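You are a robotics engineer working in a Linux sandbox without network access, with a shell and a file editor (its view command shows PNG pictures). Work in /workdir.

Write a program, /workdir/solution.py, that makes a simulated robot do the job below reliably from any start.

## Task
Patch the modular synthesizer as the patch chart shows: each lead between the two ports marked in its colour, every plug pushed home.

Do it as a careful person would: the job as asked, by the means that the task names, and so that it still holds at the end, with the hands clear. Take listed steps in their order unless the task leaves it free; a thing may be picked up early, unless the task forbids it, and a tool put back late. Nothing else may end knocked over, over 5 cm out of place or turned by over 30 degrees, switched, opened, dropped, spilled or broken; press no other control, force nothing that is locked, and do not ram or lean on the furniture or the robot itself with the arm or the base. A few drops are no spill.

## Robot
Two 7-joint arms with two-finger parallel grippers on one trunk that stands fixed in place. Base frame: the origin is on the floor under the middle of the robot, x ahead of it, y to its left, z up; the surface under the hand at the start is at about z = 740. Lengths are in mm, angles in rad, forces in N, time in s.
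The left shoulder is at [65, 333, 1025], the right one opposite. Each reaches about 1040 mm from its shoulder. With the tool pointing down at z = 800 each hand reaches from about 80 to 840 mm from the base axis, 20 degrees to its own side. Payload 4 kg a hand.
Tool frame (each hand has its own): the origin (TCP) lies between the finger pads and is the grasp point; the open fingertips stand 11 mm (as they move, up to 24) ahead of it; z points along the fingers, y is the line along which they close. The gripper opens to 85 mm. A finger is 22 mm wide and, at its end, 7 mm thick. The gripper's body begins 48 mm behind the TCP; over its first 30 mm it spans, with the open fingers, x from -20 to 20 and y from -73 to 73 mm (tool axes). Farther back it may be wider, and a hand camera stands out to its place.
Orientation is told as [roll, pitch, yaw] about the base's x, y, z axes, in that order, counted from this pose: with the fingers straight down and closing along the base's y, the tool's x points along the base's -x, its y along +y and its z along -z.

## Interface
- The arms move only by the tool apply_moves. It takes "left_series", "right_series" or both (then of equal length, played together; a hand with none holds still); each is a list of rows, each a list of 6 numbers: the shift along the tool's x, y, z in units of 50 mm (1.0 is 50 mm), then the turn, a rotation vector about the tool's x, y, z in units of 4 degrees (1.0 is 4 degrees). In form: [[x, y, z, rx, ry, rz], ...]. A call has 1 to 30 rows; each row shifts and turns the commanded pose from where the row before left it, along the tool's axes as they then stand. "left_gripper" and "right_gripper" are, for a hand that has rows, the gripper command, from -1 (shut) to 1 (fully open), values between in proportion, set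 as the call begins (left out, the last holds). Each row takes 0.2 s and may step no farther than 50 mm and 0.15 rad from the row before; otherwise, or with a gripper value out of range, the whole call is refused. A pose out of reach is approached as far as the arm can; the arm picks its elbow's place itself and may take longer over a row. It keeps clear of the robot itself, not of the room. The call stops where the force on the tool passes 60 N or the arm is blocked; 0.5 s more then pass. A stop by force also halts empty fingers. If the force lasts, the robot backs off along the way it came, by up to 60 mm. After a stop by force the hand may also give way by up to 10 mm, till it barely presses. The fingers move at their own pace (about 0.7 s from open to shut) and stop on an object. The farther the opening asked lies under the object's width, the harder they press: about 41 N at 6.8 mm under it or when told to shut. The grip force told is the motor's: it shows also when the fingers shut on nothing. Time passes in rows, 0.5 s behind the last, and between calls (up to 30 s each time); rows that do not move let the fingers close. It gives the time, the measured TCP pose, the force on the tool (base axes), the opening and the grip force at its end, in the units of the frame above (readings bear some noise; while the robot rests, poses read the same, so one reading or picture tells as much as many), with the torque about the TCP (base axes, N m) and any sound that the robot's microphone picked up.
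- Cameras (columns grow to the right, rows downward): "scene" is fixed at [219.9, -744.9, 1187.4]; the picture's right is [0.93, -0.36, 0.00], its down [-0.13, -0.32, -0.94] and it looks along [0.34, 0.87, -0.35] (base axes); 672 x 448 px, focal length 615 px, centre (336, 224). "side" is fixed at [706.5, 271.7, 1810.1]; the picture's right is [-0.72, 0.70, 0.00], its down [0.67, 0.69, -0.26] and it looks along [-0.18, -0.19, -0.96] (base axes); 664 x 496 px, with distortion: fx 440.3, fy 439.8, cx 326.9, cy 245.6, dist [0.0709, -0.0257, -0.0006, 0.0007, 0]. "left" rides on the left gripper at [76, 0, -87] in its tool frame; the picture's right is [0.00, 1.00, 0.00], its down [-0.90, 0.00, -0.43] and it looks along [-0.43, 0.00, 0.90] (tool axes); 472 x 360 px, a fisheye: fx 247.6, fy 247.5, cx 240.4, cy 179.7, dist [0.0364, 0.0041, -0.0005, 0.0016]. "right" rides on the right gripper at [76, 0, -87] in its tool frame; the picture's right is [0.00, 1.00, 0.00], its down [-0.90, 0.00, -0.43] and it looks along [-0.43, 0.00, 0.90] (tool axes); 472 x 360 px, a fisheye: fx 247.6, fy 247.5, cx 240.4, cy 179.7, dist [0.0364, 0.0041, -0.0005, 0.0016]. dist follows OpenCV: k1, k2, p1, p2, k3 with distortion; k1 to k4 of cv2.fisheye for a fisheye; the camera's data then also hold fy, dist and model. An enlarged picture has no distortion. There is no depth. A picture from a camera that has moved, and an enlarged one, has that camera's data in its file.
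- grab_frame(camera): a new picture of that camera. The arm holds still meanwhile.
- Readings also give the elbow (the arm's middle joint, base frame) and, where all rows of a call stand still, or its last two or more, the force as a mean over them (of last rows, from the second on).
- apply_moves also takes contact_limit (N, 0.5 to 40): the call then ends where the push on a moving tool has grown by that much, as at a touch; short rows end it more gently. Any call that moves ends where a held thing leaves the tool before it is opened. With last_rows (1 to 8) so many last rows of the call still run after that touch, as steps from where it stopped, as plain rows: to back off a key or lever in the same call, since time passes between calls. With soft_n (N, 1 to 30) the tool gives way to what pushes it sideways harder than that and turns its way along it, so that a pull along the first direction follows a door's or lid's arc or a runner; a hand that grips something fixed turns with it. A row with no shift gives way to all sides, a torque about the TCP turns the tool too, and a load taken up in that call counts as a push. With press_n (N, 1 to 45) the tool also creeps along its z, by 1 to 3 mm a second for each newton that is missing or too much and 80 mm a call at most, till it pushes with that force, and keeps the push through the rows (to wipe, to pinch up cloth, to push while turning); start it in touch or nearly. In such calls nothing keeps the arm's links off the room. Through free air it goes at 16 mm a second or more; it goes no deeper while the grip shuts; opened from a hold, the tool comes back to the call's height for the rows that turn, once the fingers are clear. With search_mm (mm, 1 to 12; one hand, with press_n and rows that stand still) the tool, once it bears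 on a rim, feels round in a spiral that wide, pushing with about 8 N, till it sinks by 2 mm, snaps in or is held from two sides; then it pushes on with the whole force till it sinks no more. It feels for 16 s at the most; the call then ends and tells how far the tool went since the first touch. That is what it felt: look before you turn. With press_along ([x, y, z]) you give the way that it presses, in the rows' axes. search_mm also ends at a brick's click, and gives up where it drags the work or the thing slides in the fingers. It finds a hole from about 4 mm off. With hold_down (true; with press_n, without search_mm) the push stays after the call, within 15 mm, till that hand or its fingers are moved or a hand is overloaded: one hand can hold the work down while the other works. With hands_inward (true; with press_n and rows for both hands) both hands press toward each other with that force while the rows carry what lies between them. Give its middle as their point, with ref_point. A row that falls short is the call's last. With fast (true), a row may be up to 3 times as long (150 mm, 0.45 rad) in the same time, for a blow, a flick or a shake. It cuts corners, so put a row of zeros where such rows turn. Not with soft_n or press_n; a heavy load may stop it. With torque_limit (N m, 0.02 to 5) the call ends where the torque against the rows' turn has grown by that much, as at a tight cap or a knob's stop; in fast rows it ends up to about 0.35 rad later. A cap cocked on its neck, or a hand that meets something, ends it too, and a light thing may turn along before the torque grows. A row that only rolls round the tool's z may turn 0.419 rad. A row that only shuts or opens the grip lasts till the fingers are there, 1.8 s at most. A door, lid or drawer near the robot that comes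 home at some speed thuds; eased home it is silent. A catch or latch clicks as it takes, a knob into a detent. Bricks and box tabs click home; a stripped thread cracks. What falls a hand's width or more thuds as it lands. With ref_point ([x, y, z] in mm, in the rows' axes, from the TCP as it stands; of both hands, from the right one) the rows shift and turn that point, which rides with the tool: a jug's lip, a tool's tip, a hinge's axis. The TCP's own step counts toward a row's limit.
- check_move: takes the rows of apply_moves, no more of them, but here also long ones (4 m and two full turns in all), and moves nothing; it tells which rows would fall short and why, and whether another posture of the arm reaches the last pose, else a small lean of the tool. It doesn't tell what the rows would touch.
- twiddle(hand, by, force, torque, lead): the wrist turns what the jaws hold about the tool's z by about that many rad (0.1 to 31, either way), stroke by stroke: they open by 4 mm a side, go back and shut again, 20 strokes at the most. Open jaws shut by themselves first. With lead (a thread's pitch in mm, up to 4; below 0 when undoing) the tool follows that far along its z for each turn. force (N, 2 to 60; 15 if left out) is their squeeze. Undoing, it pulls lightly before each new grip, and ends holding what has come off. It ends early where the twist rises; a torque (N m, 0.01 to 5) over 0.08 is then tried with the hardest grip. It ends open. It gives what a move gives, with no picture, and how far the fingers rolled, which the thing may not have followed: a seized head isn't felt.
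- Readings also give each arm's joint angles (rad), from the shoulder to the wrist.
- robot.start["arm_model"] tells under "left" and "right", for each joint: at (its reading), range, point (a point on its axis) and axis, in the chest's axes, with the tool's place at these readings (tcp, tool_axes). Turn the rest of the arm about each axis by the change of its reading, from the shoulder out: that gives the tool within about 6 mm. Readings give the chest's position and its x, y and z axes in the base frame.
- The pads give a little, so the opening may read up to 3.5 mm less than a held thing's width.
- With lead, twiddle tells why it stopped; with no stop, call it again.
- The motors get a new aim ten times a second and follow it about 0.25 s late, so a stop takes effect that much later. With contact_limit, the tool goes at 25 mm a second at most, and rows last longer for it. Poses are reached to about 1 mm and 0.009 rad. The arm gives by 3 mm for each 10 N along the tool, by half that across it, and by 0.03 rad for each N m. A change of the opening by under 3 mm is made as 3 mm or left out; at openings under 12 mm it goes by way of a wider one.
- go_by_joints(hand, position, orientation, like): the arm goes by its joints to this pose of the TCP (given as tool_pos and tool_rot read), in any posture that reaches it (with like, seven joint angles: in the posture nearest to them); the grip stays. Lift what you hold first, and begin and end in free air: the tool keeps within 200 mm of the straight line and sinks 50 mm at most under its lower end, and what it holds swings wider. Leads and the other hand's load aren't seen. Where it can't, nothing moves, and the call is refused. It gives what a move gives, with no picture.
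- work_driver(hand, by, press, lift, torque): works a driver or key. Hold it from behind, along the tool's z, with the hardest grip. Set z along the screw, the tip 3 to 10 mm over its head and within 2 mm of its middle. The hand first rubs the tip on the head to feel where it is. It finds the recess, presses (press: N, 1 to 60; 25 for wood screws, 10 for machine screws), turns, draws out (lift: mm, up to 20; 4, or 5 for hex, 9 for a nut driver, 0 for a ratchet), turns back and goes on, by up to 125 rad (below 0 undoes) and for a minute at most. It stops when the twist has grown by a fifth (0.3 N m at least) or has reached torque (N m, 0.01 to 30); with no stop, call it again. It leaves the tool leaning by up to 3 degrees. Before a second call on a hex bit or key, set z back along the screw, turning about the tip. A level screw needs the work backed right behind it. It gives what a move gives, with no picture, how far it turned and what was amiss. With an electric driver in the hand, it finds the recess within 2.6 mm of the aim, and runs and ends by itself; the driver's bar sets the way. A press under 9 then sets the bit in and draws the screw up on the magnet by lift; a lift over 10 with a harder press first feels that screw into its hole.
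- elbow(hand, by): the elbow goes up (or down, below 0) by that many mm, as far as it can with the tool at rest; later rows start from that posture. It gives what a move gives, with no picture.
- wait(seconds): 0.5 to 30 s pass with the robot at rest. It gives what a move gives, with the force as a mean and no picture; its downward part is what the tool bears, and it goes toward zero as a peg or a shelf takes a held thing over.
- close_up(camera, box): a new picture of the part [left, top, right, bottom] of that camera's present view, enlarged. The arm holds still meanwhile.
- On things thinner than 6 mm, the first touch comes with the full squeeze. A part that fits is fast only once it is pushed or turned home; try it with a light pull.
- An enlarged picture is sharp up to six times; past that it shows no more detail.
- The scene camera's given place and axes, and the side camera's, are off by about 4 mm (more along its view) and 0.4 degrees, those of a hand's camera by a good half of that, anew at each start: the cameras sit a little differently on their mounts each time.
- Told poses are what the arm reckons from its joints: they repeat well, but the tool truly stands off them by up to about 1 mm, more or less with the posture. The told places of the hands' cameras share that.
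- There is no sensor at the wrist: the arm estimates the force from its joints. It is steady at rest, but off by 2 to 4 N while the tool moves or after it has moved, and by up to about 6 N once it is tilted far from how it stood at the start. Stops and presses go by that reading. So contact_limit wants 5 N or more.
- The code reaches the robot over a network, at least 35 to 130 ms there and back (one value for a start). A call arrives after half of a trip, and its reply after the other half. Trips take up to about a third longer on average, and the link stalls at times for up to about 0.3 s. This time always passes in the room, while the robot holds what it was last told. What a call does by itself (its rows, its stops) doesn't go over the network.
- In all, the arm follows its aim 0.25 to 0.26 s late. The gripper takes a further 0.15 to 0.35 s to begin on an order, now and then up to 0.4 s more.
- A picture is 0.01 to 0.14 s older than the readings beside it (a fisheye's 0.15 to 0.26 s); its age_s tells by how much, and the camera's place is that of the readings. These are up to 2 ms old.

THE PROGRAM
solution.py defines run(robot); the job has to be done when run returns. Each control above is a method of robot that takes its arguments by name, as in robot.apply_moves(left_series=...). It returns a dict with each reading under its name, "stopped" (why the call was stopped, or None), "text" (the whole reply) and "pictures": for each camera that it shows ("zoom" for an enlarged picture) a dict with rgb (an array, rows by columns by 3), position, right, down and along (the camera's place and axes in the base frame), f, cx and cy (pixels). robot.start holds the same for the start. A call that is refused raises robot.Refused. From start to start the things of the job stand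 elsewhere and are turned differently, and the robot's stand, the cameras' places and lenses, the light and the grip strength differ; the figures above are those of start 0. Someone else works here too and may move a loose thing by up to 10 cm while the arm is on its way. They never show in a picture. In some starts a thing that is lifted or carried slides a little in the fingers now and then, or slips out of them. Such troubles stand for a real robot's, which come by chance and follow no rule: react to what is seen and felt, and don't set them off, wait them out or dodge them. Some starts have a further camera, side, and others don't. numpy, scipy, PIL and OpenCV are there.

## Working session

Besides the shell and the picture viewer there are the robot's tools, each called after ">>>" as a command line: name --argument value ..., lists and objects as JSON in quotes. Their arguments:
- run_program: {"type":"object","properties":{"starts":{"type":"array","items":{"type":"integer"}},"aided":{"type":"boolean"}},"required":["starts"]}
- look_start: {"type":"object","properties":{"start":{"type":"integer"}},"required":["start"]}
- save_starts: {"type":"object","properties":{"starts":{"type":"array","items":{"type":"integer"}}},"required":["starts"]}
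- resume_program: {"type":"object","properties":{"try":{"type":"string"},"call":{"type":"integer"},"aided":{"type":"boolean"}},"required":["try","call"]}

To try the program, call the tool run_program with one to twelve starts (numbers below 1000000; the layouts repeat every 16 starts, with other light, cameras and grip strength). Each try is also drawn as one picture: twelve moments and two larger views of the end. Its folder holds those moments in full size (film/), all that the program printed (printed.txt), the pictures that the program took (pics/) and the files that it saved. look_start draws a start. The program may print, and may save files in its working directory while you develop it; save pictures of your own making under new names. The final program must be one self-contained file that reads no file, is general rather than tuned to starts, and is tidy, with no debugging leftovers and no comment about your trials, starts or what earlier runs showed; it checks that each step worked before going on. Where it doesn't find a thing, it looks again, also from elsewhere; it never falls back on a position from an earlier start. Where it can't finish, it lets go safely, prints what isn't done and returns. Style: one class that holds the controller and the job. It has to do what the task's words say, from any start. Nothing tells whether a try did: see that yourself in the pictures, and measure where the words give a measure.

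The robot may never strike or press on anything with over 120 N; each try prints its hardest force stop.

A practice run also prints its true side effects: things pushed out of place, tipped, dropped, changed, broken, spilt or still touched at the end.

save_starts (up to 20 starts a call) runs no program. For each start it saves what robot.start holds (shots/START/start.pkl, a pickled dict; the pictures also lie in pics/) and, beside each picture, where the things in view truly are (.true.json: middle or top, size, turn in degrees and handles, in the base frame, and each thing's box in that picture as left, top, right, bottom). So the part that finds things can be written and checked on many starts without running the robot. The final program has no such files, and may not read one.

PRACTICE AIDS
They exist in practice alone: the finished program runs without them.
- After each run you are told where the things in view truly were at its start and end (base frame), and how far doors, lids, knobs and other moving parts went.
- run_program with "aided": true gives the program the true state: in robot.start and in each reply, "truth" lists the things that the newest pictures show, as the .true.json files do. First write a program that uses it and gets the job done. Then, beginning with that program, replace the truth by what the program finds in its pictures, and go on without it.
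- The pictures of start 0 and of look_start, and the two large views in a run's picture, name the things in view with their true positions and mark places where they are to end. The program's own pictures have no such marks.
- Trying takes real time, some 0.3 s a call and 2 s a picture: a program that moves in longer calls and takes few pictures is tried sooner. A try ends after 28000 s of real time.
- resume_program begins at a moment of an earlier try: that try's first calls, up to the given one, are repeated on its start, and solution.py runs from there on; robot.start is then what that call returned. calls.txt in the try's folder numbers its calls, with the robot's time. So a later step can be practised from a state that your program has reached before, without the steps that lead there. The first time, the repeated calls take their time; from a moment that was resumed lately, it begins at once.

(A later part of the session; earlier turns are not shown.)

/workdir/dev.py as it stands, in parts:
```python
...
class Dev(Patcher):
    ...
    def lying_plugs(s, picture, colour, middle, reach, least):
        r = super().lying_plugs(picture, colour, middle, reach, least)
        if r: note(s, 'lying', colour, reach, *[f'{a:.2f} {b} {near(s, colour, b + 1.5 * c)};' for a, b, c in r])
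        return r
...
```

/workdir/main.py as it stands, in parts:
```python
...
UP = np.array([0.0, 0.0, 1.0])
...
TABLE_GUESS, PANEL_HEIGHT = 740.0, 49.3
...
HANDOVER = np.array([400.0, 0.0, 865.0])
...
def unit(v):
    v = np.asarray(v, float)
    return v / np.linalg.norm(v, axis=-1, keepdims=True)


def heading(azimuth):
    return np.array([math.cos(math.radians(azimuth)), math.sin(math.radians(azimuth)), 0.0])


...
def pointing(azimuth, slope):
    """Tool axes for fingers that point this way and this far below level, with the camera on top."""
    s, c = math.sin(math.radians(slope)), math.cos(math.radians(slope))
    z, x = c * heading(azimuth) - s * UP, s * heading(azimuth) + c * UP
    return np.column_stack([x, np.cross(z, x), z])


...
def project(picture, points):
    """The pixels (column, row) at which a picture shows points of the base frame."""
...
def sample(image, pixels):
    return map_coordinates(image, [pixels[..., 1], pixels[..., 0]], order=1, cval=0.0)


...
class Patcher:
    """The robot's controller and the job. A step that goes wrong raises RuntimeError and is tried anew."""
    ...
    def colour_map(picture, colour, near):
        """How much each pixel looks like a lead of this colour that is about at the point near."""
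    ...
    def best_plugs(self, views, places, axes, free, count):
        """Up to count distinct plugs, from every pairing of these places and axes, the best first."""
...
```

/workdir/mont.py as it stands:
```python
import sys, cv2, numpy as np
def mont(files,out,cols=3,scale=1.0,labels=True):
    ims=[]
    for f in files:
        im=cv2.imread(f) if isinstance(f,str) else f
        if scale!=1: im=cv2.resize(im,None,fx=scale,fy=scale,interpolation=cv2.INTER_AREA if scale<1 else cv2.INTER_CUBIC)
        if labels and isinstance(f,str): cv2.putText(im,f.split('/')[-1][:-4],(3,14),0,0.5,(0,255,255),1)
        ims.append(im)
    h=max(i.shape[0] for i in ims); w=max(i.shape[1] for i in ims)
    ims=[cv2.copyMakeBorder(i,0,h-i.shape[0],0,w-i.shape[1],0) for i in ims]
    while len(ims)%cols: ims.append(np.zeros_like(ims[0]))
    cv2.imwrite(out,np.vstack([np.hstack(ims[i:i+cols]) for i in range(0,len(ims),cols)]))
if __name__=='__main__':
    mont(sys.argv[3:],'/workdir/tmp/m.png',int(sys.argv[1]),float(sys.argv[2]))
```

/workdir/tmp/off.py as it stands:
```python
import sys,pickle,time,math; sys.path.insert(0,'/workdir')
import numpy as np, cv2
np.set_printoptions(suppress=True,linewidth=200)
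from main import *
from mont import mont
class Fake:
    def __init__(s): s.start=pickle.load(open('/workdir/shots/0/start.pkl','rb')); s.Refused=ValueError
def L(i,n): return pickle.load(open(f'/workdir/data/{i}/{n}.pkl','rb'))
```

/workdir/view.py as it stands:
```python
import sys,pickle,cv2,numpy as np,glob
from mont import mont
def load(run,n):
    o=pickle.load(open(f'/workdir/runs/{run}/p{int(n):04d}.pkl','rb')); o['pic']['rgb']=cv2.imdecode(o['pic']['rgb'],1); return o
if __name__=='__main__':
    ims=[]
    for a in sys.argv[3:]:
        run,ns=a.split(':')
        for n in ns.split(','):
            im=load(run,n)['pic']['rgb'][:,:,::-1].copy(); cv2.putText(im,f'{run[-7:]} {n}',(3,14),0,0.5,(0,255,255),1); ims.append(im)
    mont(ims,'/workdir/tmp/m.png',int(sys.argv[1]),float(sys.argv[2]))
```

View /workdir/tmp/m.png

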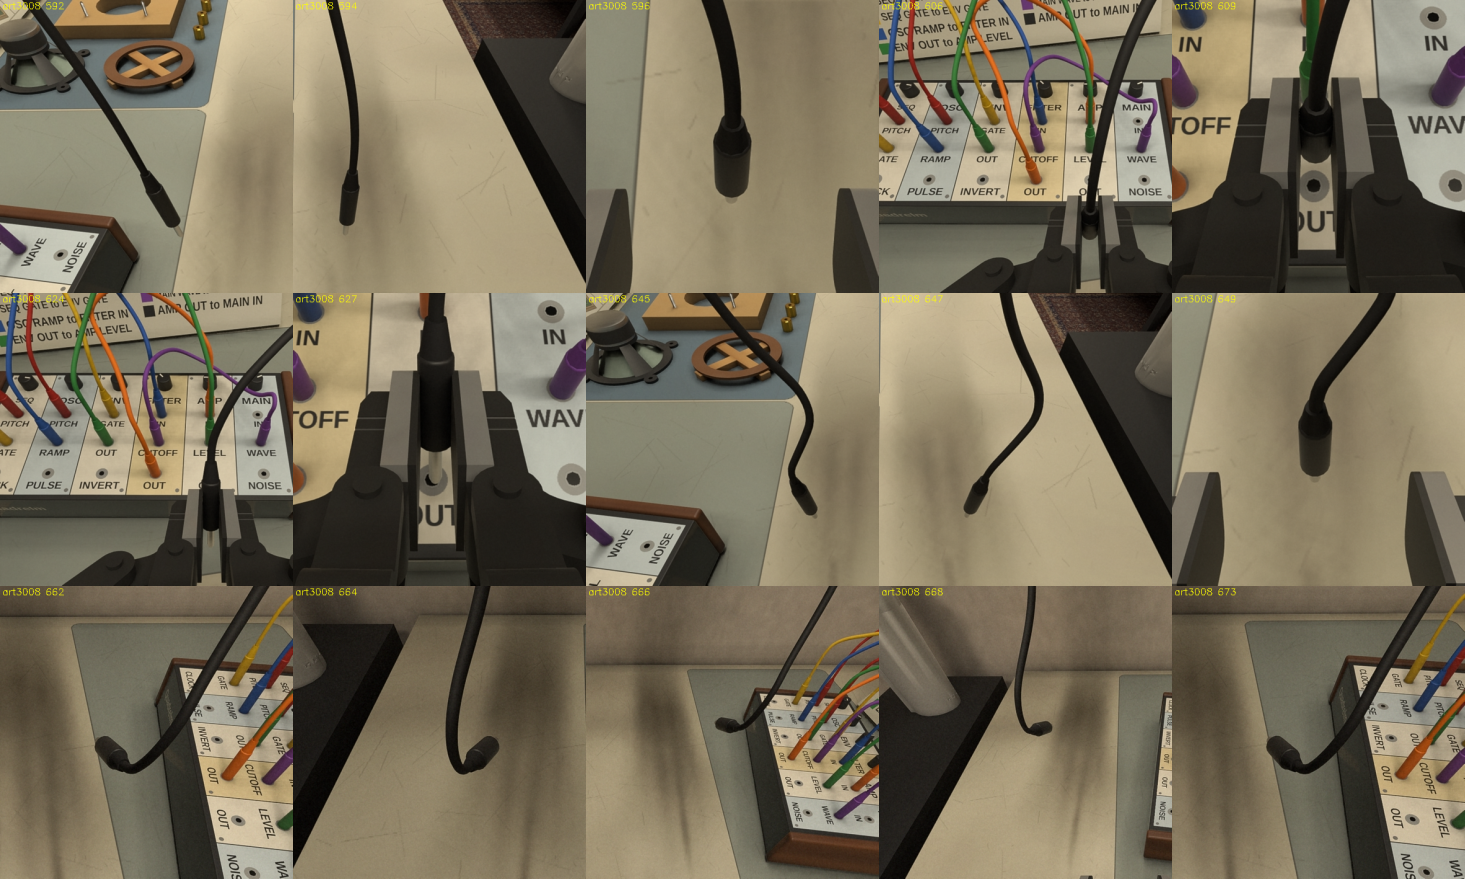

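```bash
cd /workdir/tmp && cat > d5.py <<'EOF'
from off import *
from view import load
P=Patcher(Fake())
for run,ns,colour,reach in (('034_start3008',(662,664),'black',45),('034_start3008',(666,668),'black',90),('034_start3008',(714,716),'black',90),('034_start3008',(725,727),'black',90),('034_start3013',(437,439),'green',90),('034_start3015',(725,727),'black',90)):
    views=[(p,P.colour_map(p,colour,HANDOVER)) for n in ns for p in [load(run,n)['pic']]]
    span=np.arange(-reach,reach,2.5); places=HANDOVER+np.stack(np.meshgrid(span,span,span),-1).reshape(-1,3)
    axes=[-UP]+[unit(l*heading(a)-UP) for l in (0.25,0.6,1.2,3) for a in range(0,360,30 if l>1 else 45)]
    t=time.time(); pl=P.best_plugs(views,places,axes,np.ones(3),2); print(run,ns,[(round(a,2),b.round(),c.round(2)) for a,b,c in pl],round(time.time()-t,1))
EOF
python3 d5.py; cat > g4.py <<'EOF'
from off import *
import re,glob
from view import load
from multiprocessing import Pool
def cands(a):
    run,n,colour,middle=a
    o=load(run,n); P=Patcher(Fake()); P.panel=o['panel']; P.table=P.panel[0][2]-PANEL_HEIGHT; P.wall=P.panel[0][1]+420; P.card=(np.array([1100,0,880.]),1.22*np.column_stack([heading(-90),pointing(0,-60)[:,[2,0]]]))
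    pic=o['pic']; m=np.array([*middle,744.5]); pl=P.lying_plugs(pic,colour,m,100,0.45); like=P.colour_map(pic,colour,m); out=[]
    along,beside=np.meshgrid(np.arange(-50,-31,3.),np.arange(-14,14.1,0.5))
    for sc,p,ax in pl:
        w=sample(like,project(pic,p+along[...,None]*ax+beside[...,None]*np.cross(ax,UP)-2.7*UP))
        out.append((round(float(np.median((w>0.6).sum(0))*0.5),1),run,n,colour,len(pl),round(float(sc),2)))
    return out
if __name__=='__main__':
    J=[]
    for run in sorted(glob.glob('/workdir/runs/03[0134]*')):
        run=run.split('/')[-1]; last=None
        for l in open(f'/workdir/runs/{run}/log.txt'):
            m=re.match(r'(\d+) close_up',l)
            if m: last=int(m[1])
            m=re.match(r'## lying (\w+) 100 [\d.]+ \[ *([-\d.]+) +([-\d.]+)',l)
            if m: J.append((run,last,m[1],(float(m[2]),float(m[3]))))
    C=sorted(sum(Pool(4).map(cands,J),[])); print(len(C),np.percentile([c[0] for c in C],[5,50,90,95]))
    for c in C[-14:]: print(*c)
EOF
python3 g4.py
```

```text
034_start3008 (662, 664) [(np.float64(0.87), array([402.,  -3., 881.]), array([ 0.01,  0.9 , -0.43])), (np.float64(0.57), array([402., -17., 888.]), array([-0.32,  0.71, -0.63]))] 0.2
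034_start3008 (666, 668) [(np.float64(0.85), array([401.,  -6., 882.]), array([-0.02,  0.9 , -0.44])), (np.float64(0.58), array([391., -77., 914.]), array([-0.08, -0.99, -0.14]))] 0.5
034_start3008 (714, 716) [(np.float64(0.92), array([354.,  43., 924.]), array([ 0.29,  0.85, -0.43])), (np.float64(0.6), array([390., -85., 913.]), array([-0.08, -0.98, -0.16]))] 0.3
034_start3008 (725, 727) [(np.float64(0.9), array([353.,  43., 924.]), array([ 0.29,  0.85, -0.43])), (np.float64(0.62), array([349.,  27., 933.]), array([ 0.24,  0.79, -0.56]))] 0.3
034_start3013 (437, 439) [] 0.1
034_start3015 (725, 727) [(np.float64(0.6), array([427.,  -4., 866.]), array([-0.56,  0.14, -0.82])), (np.float64(0.56), array([438.,  -9., 879.]), array([-0.68,  0.38, -0.63]))] 0.3
357 [3.  4.  4.5 5. ]
5.0 034_start3017 922 black 2 0.7
5.5 030_start124 483 black 1 0.58
5.5 031_start142 478 black 1 0.52
5.5 034_start3008 831 black 2 0.83
6.0 034_start3008 694 black 2 0.83
6.0 034_start3008 753 black 1 0.82
7.5 030_start126 564 black 1 0.53
7.5 031_start134 486 black 1 0.65
7.5 034_start3013 418 green 1 0.64
8.0 034_start3008 831 black 2 0.69
8.5 030_start126 482 black 2 0.56
9.0 034_start3017 484 yellow 2 0.86
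9.5 030_start126 482 black 2 0.52
11.0 034_start3008 892 black 2 0.79
```

```bash
cd /workdir && wc -l main.py dev.py && sed -n 1,400p main.py
```

```text
 1367 main.py
  101 dev.py
 1468 total
"""Patch a modular synthesizer as its chart shows.

A plug that lies on the table can only be taken from above, across its barrel, and cannot be pushed
home in that grip. So one hand lifts a lead by one plug, the other hand takes the plug that dangles,
tip down, and the first hand lets go and takes its own plug anew in the same way. Then each hand
finds its jack with its own camera and presses its plug home. Lengths are in mm, angles in degrees.
"""
import collections
import functools
import itertools
import math

import cv2
import numpy as np
from scipy.ndimage import map_coordinates, minimum_filter1d
from scipy.optimize import least_squares
from scipy.spatial.transform import Rotation

UP = np.array([0.0, 0.0, 1.0])
SIDE = {"left": 1, "right": -1}
OTHER = {"left": "right", "right": "left"}
TOOL_AT_ZERO = np.diag([-1.0, 1.0, -1.0])

# Hue and its tolerance for each colour of lead; black is told by its darkness.
HUES = {"red": (-2, 12), "orange": (22, 11), "yellow": (47, 13), "green": (133, 35),
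        "blue": (224, 22), "purple": (276, 26)}

# The panel, in its own axes: to the right, away from the robot, up. A jack is (column, row from the far side).
JACKS = {(c, r): np.array([(c - 2.5) * 48, (1 - r) * 33, 0.0]) for c in range(6) for r in range(3)}
KNOBS = np.array([[(c - 2.5) * 48, 73.0, 18.0] for c in range(6)])
FIELD = (-144.0, 144.0, -53.5, 87.5)
CASE = (-161.0, 161.0, -59.5, 93.5)
CARD = (-170.0, 170.0, -135.0, 135.0)
TABLE_GUESS, PANEL_HEIGHT = 740.0, 49.3
MAP_SCALE = 0.6

# A plug's place is the middle of its barrel, its axis points to the tip.
BARREL_RADIUS, CABLE_RADIUS, PIN, SEATED = 4.5, 1.8, 14.0, 12.8
SLOPE = 36.0
PLUG_IN_TOOL = np.array([-6.2, 0.0, 20.4])
PIN_IN_TOOL = PLUG_IN_TOOL + 20 * np.array([-math.cos(math.radians(SLOPE)), 0.0, math.sin(math.radians(SLOPE))])

# How far the arm gives along the tool's axes for each newton, and the force with which it bears on a seated plug.
GIVE, BEARING = np.array([0.15, 0.15, 0.3]), 18.0

# The gripper as boxes in the tool frame (low corner, high corner), and the arm's reach to its wrist.
GRIPPER = np.array([[[-11, -22, -14], [11, 22, 24]], [[-20, -42, -48], [20, 42, -14]],
                    [[-22, -66, -80], [22, 66, -48]], [[-54, -50, -170], [98, 50, -80]]], float)
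GRIPPER_CORNERS = np.array([corner for box in GRIPPER for corner in itertools.product(*box.T)])
WRIST_BACK, WRIST_NEAR, WRIST_FAR = 310.0, 262.0, 712.0

# A wall stands on the left: how near to the panel's middle till it is measured, and the wrist's room from it.
WALL_GUESS, WRIST_ROOM = 385.0, 95.0

# Where a plug dangles while it changes hands: over the free table before the synthesizer.
HANDOVER = np.array([400.0, 0.0, 865.0])

# A way to take a lying lead: whether it is barred, its cost, the plug (place, axis), where the fingers shut, the
# tool's pose and, if they shut on the cable, the way that it is drawn. Drawing costs more than a fair grasp.
Grasp = collections.namedtuple("Grasp", "barred cost plug place pose draw")
DRAW_COST = 15.0


def unit(v):
    v = np.asarray(v, float)
    return v / np.linalg.norm(v, axis=-1, keepdims=True)


def heading(azimuth):
    return np.array([math.cos(math.radians(azimuth)), math.sin(math.radians(azimuth)), 0.0])


def turn(axis, angle):
    return Rotation.from_rotvec(unit(axis) * math.radians(angle)).as_matrix()


def pointing(azimuth, slope):
    """Tool axes for fingers that point this way and this far below level, with the camera on top."""
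    s, c = math.sin(math.radians(slope)), math.cos(math.radians(slope))
    z, x = c * heading(azimuth) - s * UP, s * heading(azimuth) + c * UP
    return np.column_stack([x, np.cross(z, x), z])


def from_above(axis):
    """Tool axes to take a lying plug across its barrel, with the camera over the cable."""
    return pointing(math.degrees(math.atan2(-axis[1], -axis[0])), 90)


def between(start, end, fraction):
    """The pose (place, axes) at this fraction of the straight way from one pose to another."""
    rotation = Rotation.from_matrix(start[1].T @ end[1]).as_rotvec()
    return start[0] + fraction * np.subtract(end[0], start[0]), start[1] @ cv2.Rodrigues(rotation * fraction)[0]


def apart(one, other):
    """The distance and the angle between two poses."""
    return np.linalg.norm(np.subtract(one[0], other[0])), math.degrees(Rotation.from_matrix(one[1].T @ other[1]).magnitude())


def around(place, reach):
    """The corners of a box that reaches this far to either side of a place."""
    return place + np.array(list(itertools.product((-1, 1), repeat=3))) * reach


def hides(plate, extent, eye, places):
    """Which places a flat plate (origin, axes) of this extent hides from an eye."""
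    eye, places = ((points - plate[0]) @ np.linalg.inv(plate[1]).T for points in (eye, places))
    u, v, _ = (eye + (places - eye) * eye[2] / (eye[2] - places[:, 2:])).T
    return (eye[2] * places[:, 2] < 0) & (u > extent[0] - 4) & (u < extent[1] + 4) & (v > extent[2] - 4) & (v < extent[3] + 4)


def gripper_gap(points):
    """How far points of the tool frame lie outside the gripper; below 0 they are inside it."""
    beyond = np.maximum(GRIPPER[:, 0] - points[..., None, :], points[..., None, :] - GRIPPER[:, 1])
    return (np.linalg.norm(np.maximum(beyond, 0), axis=-1) + np.minimum(beyond.max(-1), 0)).min(-1)


def project(picture, points):
    """The pixels (column, row) at which a picture shows points of the base frame."""
    d = np.asarray(points, float) - picture["position"]
    x, y, z = d @ picture["right"], d @ picture["down"], d @ picture["along"]
    if picture.get("model") == "fisheye":
        r = np.hypot(x, y) + 1e-9
        t = np.arctan2(r, z)
        gain = t * np.polyval([*picture["dist"][::-1], 1.0], t * t) / r
    else:
        gain = 1.0 / np.maximum(z, 1.0)
    return np.stack([picture["f"] * x * gain + picture["cx"],
                     picture.get("fy", picture["f"]) * y * gain + picture["cy"]], -1)


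def sample(image, pixels):
    return map_coordinates(image, [pixels[..., 1], pixels[..., 0]], order=1, cval=0.0)


def plane_grid(origin, axes, extent, scale):
    """Points of a plane, laid out as a picture of it from above."""
    u, v = np.meshgrid(np.arange(extent[0], extent[1] + 1e-6, scale), np.arange(extent[3], extent[2] - 1e-6, -scale))
    return origin + u[..., None] * axes[:, 0] + v[..., None] * axes[:, 1]


def rectify(picture, grid):
    pixels = project(picture, grid).astype(np.float32)
    return cv2.remap(picture["rgb"], pixels[..., 0], pixels[..., 1], cv2.INTER_LINEAR).astype(np.float32)


def balanced_hsv(rgb):
    """Hue, saturation and value, with the picture's colour cast taken out."""
    rgb = cv2.GaussianBlur(rgb.astype(np.float32), (0, 0), 0.7) + 1
    grey = rgb.mean(2, keepdims=True)
    cast = np.median((rgb / grey)[grey[..., 0] >= np.percentile(grey, 40)], axis=0)
    return cv2.split(cv2.cvtColor((rgb / cast).astype(np.float32), cv2.COLOR_RGB2HSV))


def surround(image, size):
    """The brightness that would be there without the dark marks narrower than size pixels."""
    return cv2.morphologyEx(image, cv2.MORPH_CLOSE, np.ones((int(size) | 1,) * 2, np.uint8)) + 1


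def peak(scores):
    """The highest score and its place (column, row), to a fraction of a pixel."""
    _, best, _, (x, y) = cv2.minMaxLoc(scores)
    place = np.array([x, y], float)
    for k, (line, i) in enumerate(((scores[y], x), (scores[:, x], y))):
        if 0 < i < len(line) - 1:
            place[k] += 0.5 * (line[i + 1] - line[i - 1]) / (2 * line[i] - line[i - 1] - line[i + 1] + 1e-12)
    return best, place


class Patcher:
    """The robot's controller and the job. A step that goes wrong raises RuntimeError and is tried anew."""

    def __init__(self, robot):
        self.robot = robot
        self.state = robot.start
        self.arms = robot.start["arm_model"]
        self.chest = np.array(robot.start["chest position"], float)
        self.lens = {hand: (robot.start["pictures"][hand], self.pose(hand)) for hand in SIDE}
        self.camera_shift = {hand: np.zeros(3) for hand in SIDE}
        self.hold = {hand: None for hand in SIDE}
        self.way_out = {hand: [] for hand in SIDE}
        self.panel = self.panel_map = self.table = self.wall = self.card = self.chart = None
        self.sighted = {}
        self.missed = []
        self.laid_down = 0
        self.seated = {}
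        self.proud = {}
        self.failures = 0
        self.random = np.random.default_rng(0)

    # ------------------------------------------------------------------ arms

    def pose(self, hand):
        axes = Rotation.from_euler("xyz", self.state[hand + "_tool_rot"]).as_matrix() @ TOOL_AT_ZERO
        return np.array(self.state[hand + "_tool_pos"], float), axes

    def call(self, control, **arguments):
        """Use a control, keep its readings, and notice a plug that has left the fingers."""
        self.state = reply = getattr(self.robot, control)(**arguments)
        if reply["stopped"] and any(self.hold.values()):
            self.state = self.robot.wait(seconds=0.8)
        for hand in SIDE:
            if self.hold[hand] and self.state[hand + "_width"] < 1.0:
                self.hold[hand] = None
                raise RuntimeError(f"the lead slipped out of the {hand} hand")
            if self.hold[hand] == "upright" and not self.on_barrel(hand):
                self.hold[hand] = "askew"
                raise RuntimeError(f"the plug slid in the {hand} hand")
        return reply

    def on_barrel(self, hand):
        return 7.5 < self.state[hand + "_width"] < 10.5

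    def shoulder(self, hand):
        return self.chest + self.arms[hand]["point"][1]

    def wrist_offset(self, hand, place, axes):
        return place - WRIST_BACK * axes[:, 2] - self.shoulder(hand)

    def clear_of_shoulder(self, hand, place, axes):
        """The place, raised if the arm cannot fold far enough for it."""
        offset = self.wrist_offset(hand, place, axes)
        if np.linalg.norm(offset) >= WRIST_NEAR:
            return place
        return place + UP * (math.sqrt(WRIST_NEAR ** 2 - offset[:2] @ offset[:2]) - offset[2])

    def within_reach(self, hand, place, axes):
        """The tool axes, leant toward the shoulder as far as needed to reach the place."""
        hinge = np.cross(place - self.shoulder(hand), UP)
        for lean in range(0, 46, 2):
            leant = turn(hinge, lean) @ axes
            if np.linalg.norm(self.wrist_offset(hand, place, leant)) <= WRIST_FAR:
                break
        return leant

    def forward(self, hand, angles):
        """The tool's place and axes and each joint's point and axis at these joint angles."""
        arm = self.arms[hand]
        axes, shift, points, directions = np.eye(3), self.chest, [], []
        for point, axis, change in zip(np.array(arm["point"]), unit(arm["axis"]), angles - np.array(arm["at"])):
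            points.append(axes @ point + shift)
            directions.append(axes @ axis)
            axes = axes @ cv2.Rodrigues(axis * change)[0]
            shift = points[-1] - axes @ point
        return axes @ arm["tcp"] + shift, axes @ np.array(arm["tool_axes"]).T, np.array(points), np.array(directions)

    def posture(self, hand, place, axes, same_wrist):
        """Joint angles for a pose, with the elbow up and a little inward, and the wrist bent upward or as it is now."""
        angles = np.array([0.3, 0.6, 0.3, 1.8, 1.5, -0.8, 0.0])
        for _ in range(100):
            tool, tool_axes, points, directions = self.forward(hand, angles)
            line = unit(points[5] - points[1]) * SIDE[hand]
            up, elbow = unit(UP - line * line[2]), points[3] - points[1]
            lean = unit(elbow) @ unit((points[5] - points[1]) * [1, 1, 0])
            swivel = max(np.interp(-axes[2, 2], [0.7, 0.95], [10, 25]), np.interp(lean, [0.1, 0.45], [28, 10]))
            error = np.r_[(place - tool) / 300, Rotation.from_matrix(axes @ tool_axes.T).as_rotvec(),
                          math.radians(swivel) - math.atan2(elbow @ np.cross(line, up), elbow @ up)]
            if abs(error).max() < 1e-3:
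                break
            jacobian = np.vstack([np.cross(directions, tool - points).T / 300, directions.T,
                                  np.r_[directions[:3] @ line, np.zeros(4)]])
            step = jacobian.T @ np.linalg.solve(jacobian @ jacobian.T + 1e-3 * np.eye(7), error)
            angles += step * min(1.0, 0.4 / abs(step).max())
        wrist = np.sign(self.state[hand + "_joint angles"][5]) if same_wrist else -1
        for middle, sign in ((1, 1), (3, 1), (5, wrist)):
            if angles[middle] * sign < 0:
                angles[middle - 1:middle + 2] += math.pi, -2 * angles[middle], math.pi
        return (angles + math.pi) % (2 * math.pi) - math.pi

    def swing(self, hand, place, axes, same_wrist=False):
        """Go to a pose by the joints, which also sets the arm's posture; by rows if there is no such way."""
        place = self.clear_of_shoulder(hand, np.asarray(place, float), axes)
        orientation = Rotation.from_matrix(axes @ TOOL_AT_ZERO).as_euler("xyz").tolist()
        for like in (self.posture(hand, place, axes, same_wrist).tolist(), list(self.state[hand + "_joint angles"])):
            try:
                reply = self.call("go_by_joints", hand=hand, position=place.tolist(), orientation=orientation, like=like)
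            except self.robot.Refused:
                continue
            if reply["stopped"]:
                raise RuntimeError(f"the {hand} arm was stopped: {reply['stopped']}")
            return
        self.play(self.rows({hand: (place, axes)}, 30))
        if not self.is_at(hand, place, axes):
            raise RuntimeError(f"the {hand} arm found no way")

    def is_at(self, hand, place, axes):
        distance, angle = apart(self.pose(hand), (self.clear_of_shoulder(hand, place, axes), axes))
        return distance < 12 and angle < 6

    def glide(self, targets):
        """Take one hand, or both by turns, along a straight way in short swings, so that no elbow strays."""
        starts = {hand: self.pose(hand) for hand in targets}
        distance, angle = np.max([apart(starts[hand], targets[hand]) for hand in targets], axis=0)
        count = math.ceil(max(distance / (75 if len(targets) == 2 else 200), angle / 45))
        leeway = np.clip(0.1 * distance + 0.4 * angle, 6, 30)
        done = 0.0
        while max(distance, angle) > 2 and done < 0.999:
            for shorter in (1, 0.7, 0.5, 0.35, 0.25):
                fraction = min(1.0, done + shorter / count)
                poses = {hand: between(starts[hand], targets[hand], fraction) for hand in targets}
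                if all(self.straying(hand, *pose) < leeway for hand, pose in poses.items()):
                    break
            for hand in sorted(poses, key=lambda each: -apart(poses[each], self.pose(OTHER[each]))[0]):
                self.swing(hand, *poses[hand], same_wrist=True)
            done = fraction

    def straying(self, hand, place, axes):
        """How far the tool would leave the straight line half way through a swing to this pose."""
        place = self.clear_of_shoulder(hand, place, axes)
        halfway = (self.posture(hand, place, axes, True) + self.state[hand + "_joint angles"]) / 2
        return np.linalg.norm(self.forward(hand, halfway)[0] - (place + self.pose(hand)[0]) / 2)

    def rows(self, targets, step):
        """Rows that ease each hand along a straight way to its target, round the shoulder if need be."""
        def count(starts, ends, spare):
            distance, angle = np.max([apart(starts[hand], ends[hand]) for hand in targets], axis=0)
            return max(1, math.ceil(spare * max(distance / step, angle / 8)))

        starts = before = {hand: self.pose(hand) for hand in targets}
        series = {hand: [] for hand in targets}
        for even in np.linspace(0, 1, count(starts, targets, 1.3) + 1)[1:]:
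            eased = 0.5 * even + 0.25 * (1 - math.cos(math.pi * even))
            poses = {hand: between(starts[hand], targets[hand], eased) for hand in targets}
            poses = {hand: (self.clear_of_shoulder(hand, *pose), pose[1]) for hand, pose in poses.items()}
            parts = np.linspace(0, 1, count(before, poses, 1) + 1)
            for hand in targets:
                way = [between(before[hand], poses[hand], part) for part in parts]
                series[hand] += [[*(a.T @ (q - p) / 50), *(Rotation.from_matrix(a.T @ b).as_rotvec(degrees=True) / 4)]
                                 for (p, a), (q, b) in zip(way, way[1:])]
            before = poses
        return series

    def play(self, series, opening=None):
        """Play rows for one or both hands, in as many calls as it takes."""
        for first in range(0, len(next(iter(series.values()))), 29):
            arguments = {hand + "_series": rows[first:first + 29] + [[0.0] * 6] for hand, rows in series.items()}
            if opening is not None:
                arguments.update({hand + "_gripper": opening / 42.5 - 1 for hand in series})
            stopped = self.call("apply_moves", **arguments)["stopped"]
            if stopped:
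                raise RuntimeError(f"a move was stopped: {stopped}")

    def move_together(self, targets, step=45.0, opening=None):
        """Move one or both hands by rows; where an arm falls short, it goes the rest of the way by its joints."""
        targets = {hand: (np.asarray(place, float), axes) for hand, (place, axes) in targets.items()}
        self.play(self.rows(targets, step), opening)
        for hand, target in targets.items():
            if not self.is_at(hand, *target):
                self.swing(hand, *target, same_wrist=True)

    def move(self, hand, place, axes=None, step=45.0, opening=None):
        self.move_together({hand: (place, self.pose(hand)[1] if axes is None else axes)}, step, opening)

    def grip(self, hand, opening):
        """Open or shut the fingers, and wait till they are there or press on something."""
        self.hold[hand] = None
        self.call("apply_moves", **{hand + "_series": [[0.0] * 6], hand + "_gripper": opening / 42.5 - 1})
        if abs(self.state[hand + "_width"] - opening) > 3 and self.state[hand + "_grasp_force"] < 10:
            self.call("wait", seconds=0.8)

    def take(self, hand, hold, what):
        """Shut the fingers on a plug's barrel, or else open them again."""
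        opening = self.state[hand + "_width"]
        self.grip(hand, 0)
        if not self.on_barrel(hand):
            self.grip(hand, opening)
            raise RuntimeError(f"{what} was missed")
        self.hold[hand] = hold

    def feel(self, hand, direction, distance, step=1.5):
        """Move a hand this way in short steps till it touches; tells whether it did."""
        start, axes = self.pose(hand)
        for _ in range(8):
            before = (self.pose(hand)[0] - start) @ direction
            count = min(30, round((distance - before) / step))
            if count < 1:
                return False
            self.call("apply_moves", **{hand + "_series": [[*(axes.T @ direction * step / 50), 0, 0, 0]] * count},
                      contact_limit=6)
            if (self.pose(hand)[0] - start) @ direction < before + 0.7 * step:
                return True
        return True

    def touch_down(self, hand, ease):
        """Lower a hand till it touches, and ease it off again; gives the fingertips' height over the table."""
        axes = self.pose(hand)[1]
        lowest = self.table + abs(axes[2]) @ [11, self.state[hand + "_width"] / 2 + 7, 24]
        if not self.feel(hand, -UP, self.pose(hand)[0][2] - lowest - 10, step=4):
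            self.feel(hand, -UP, 25)
        height = self.pose(hand)[0][2] - lowest
        self.move(hand, self.pose(hand)[0] + (ease if height < 2.5 else 0.3) * UP, axes)
        return height

    def back_out(self, hand):
        """Leave the synthesizer or the table by the way that the hand came."""
        while self.way_out[hand]:
            self.move(hand, *self.way_out[hand].pop(), step=25)

    def points_down(self, hand):
        return self.pose(hand)[1][2, 2] < -0.85
```

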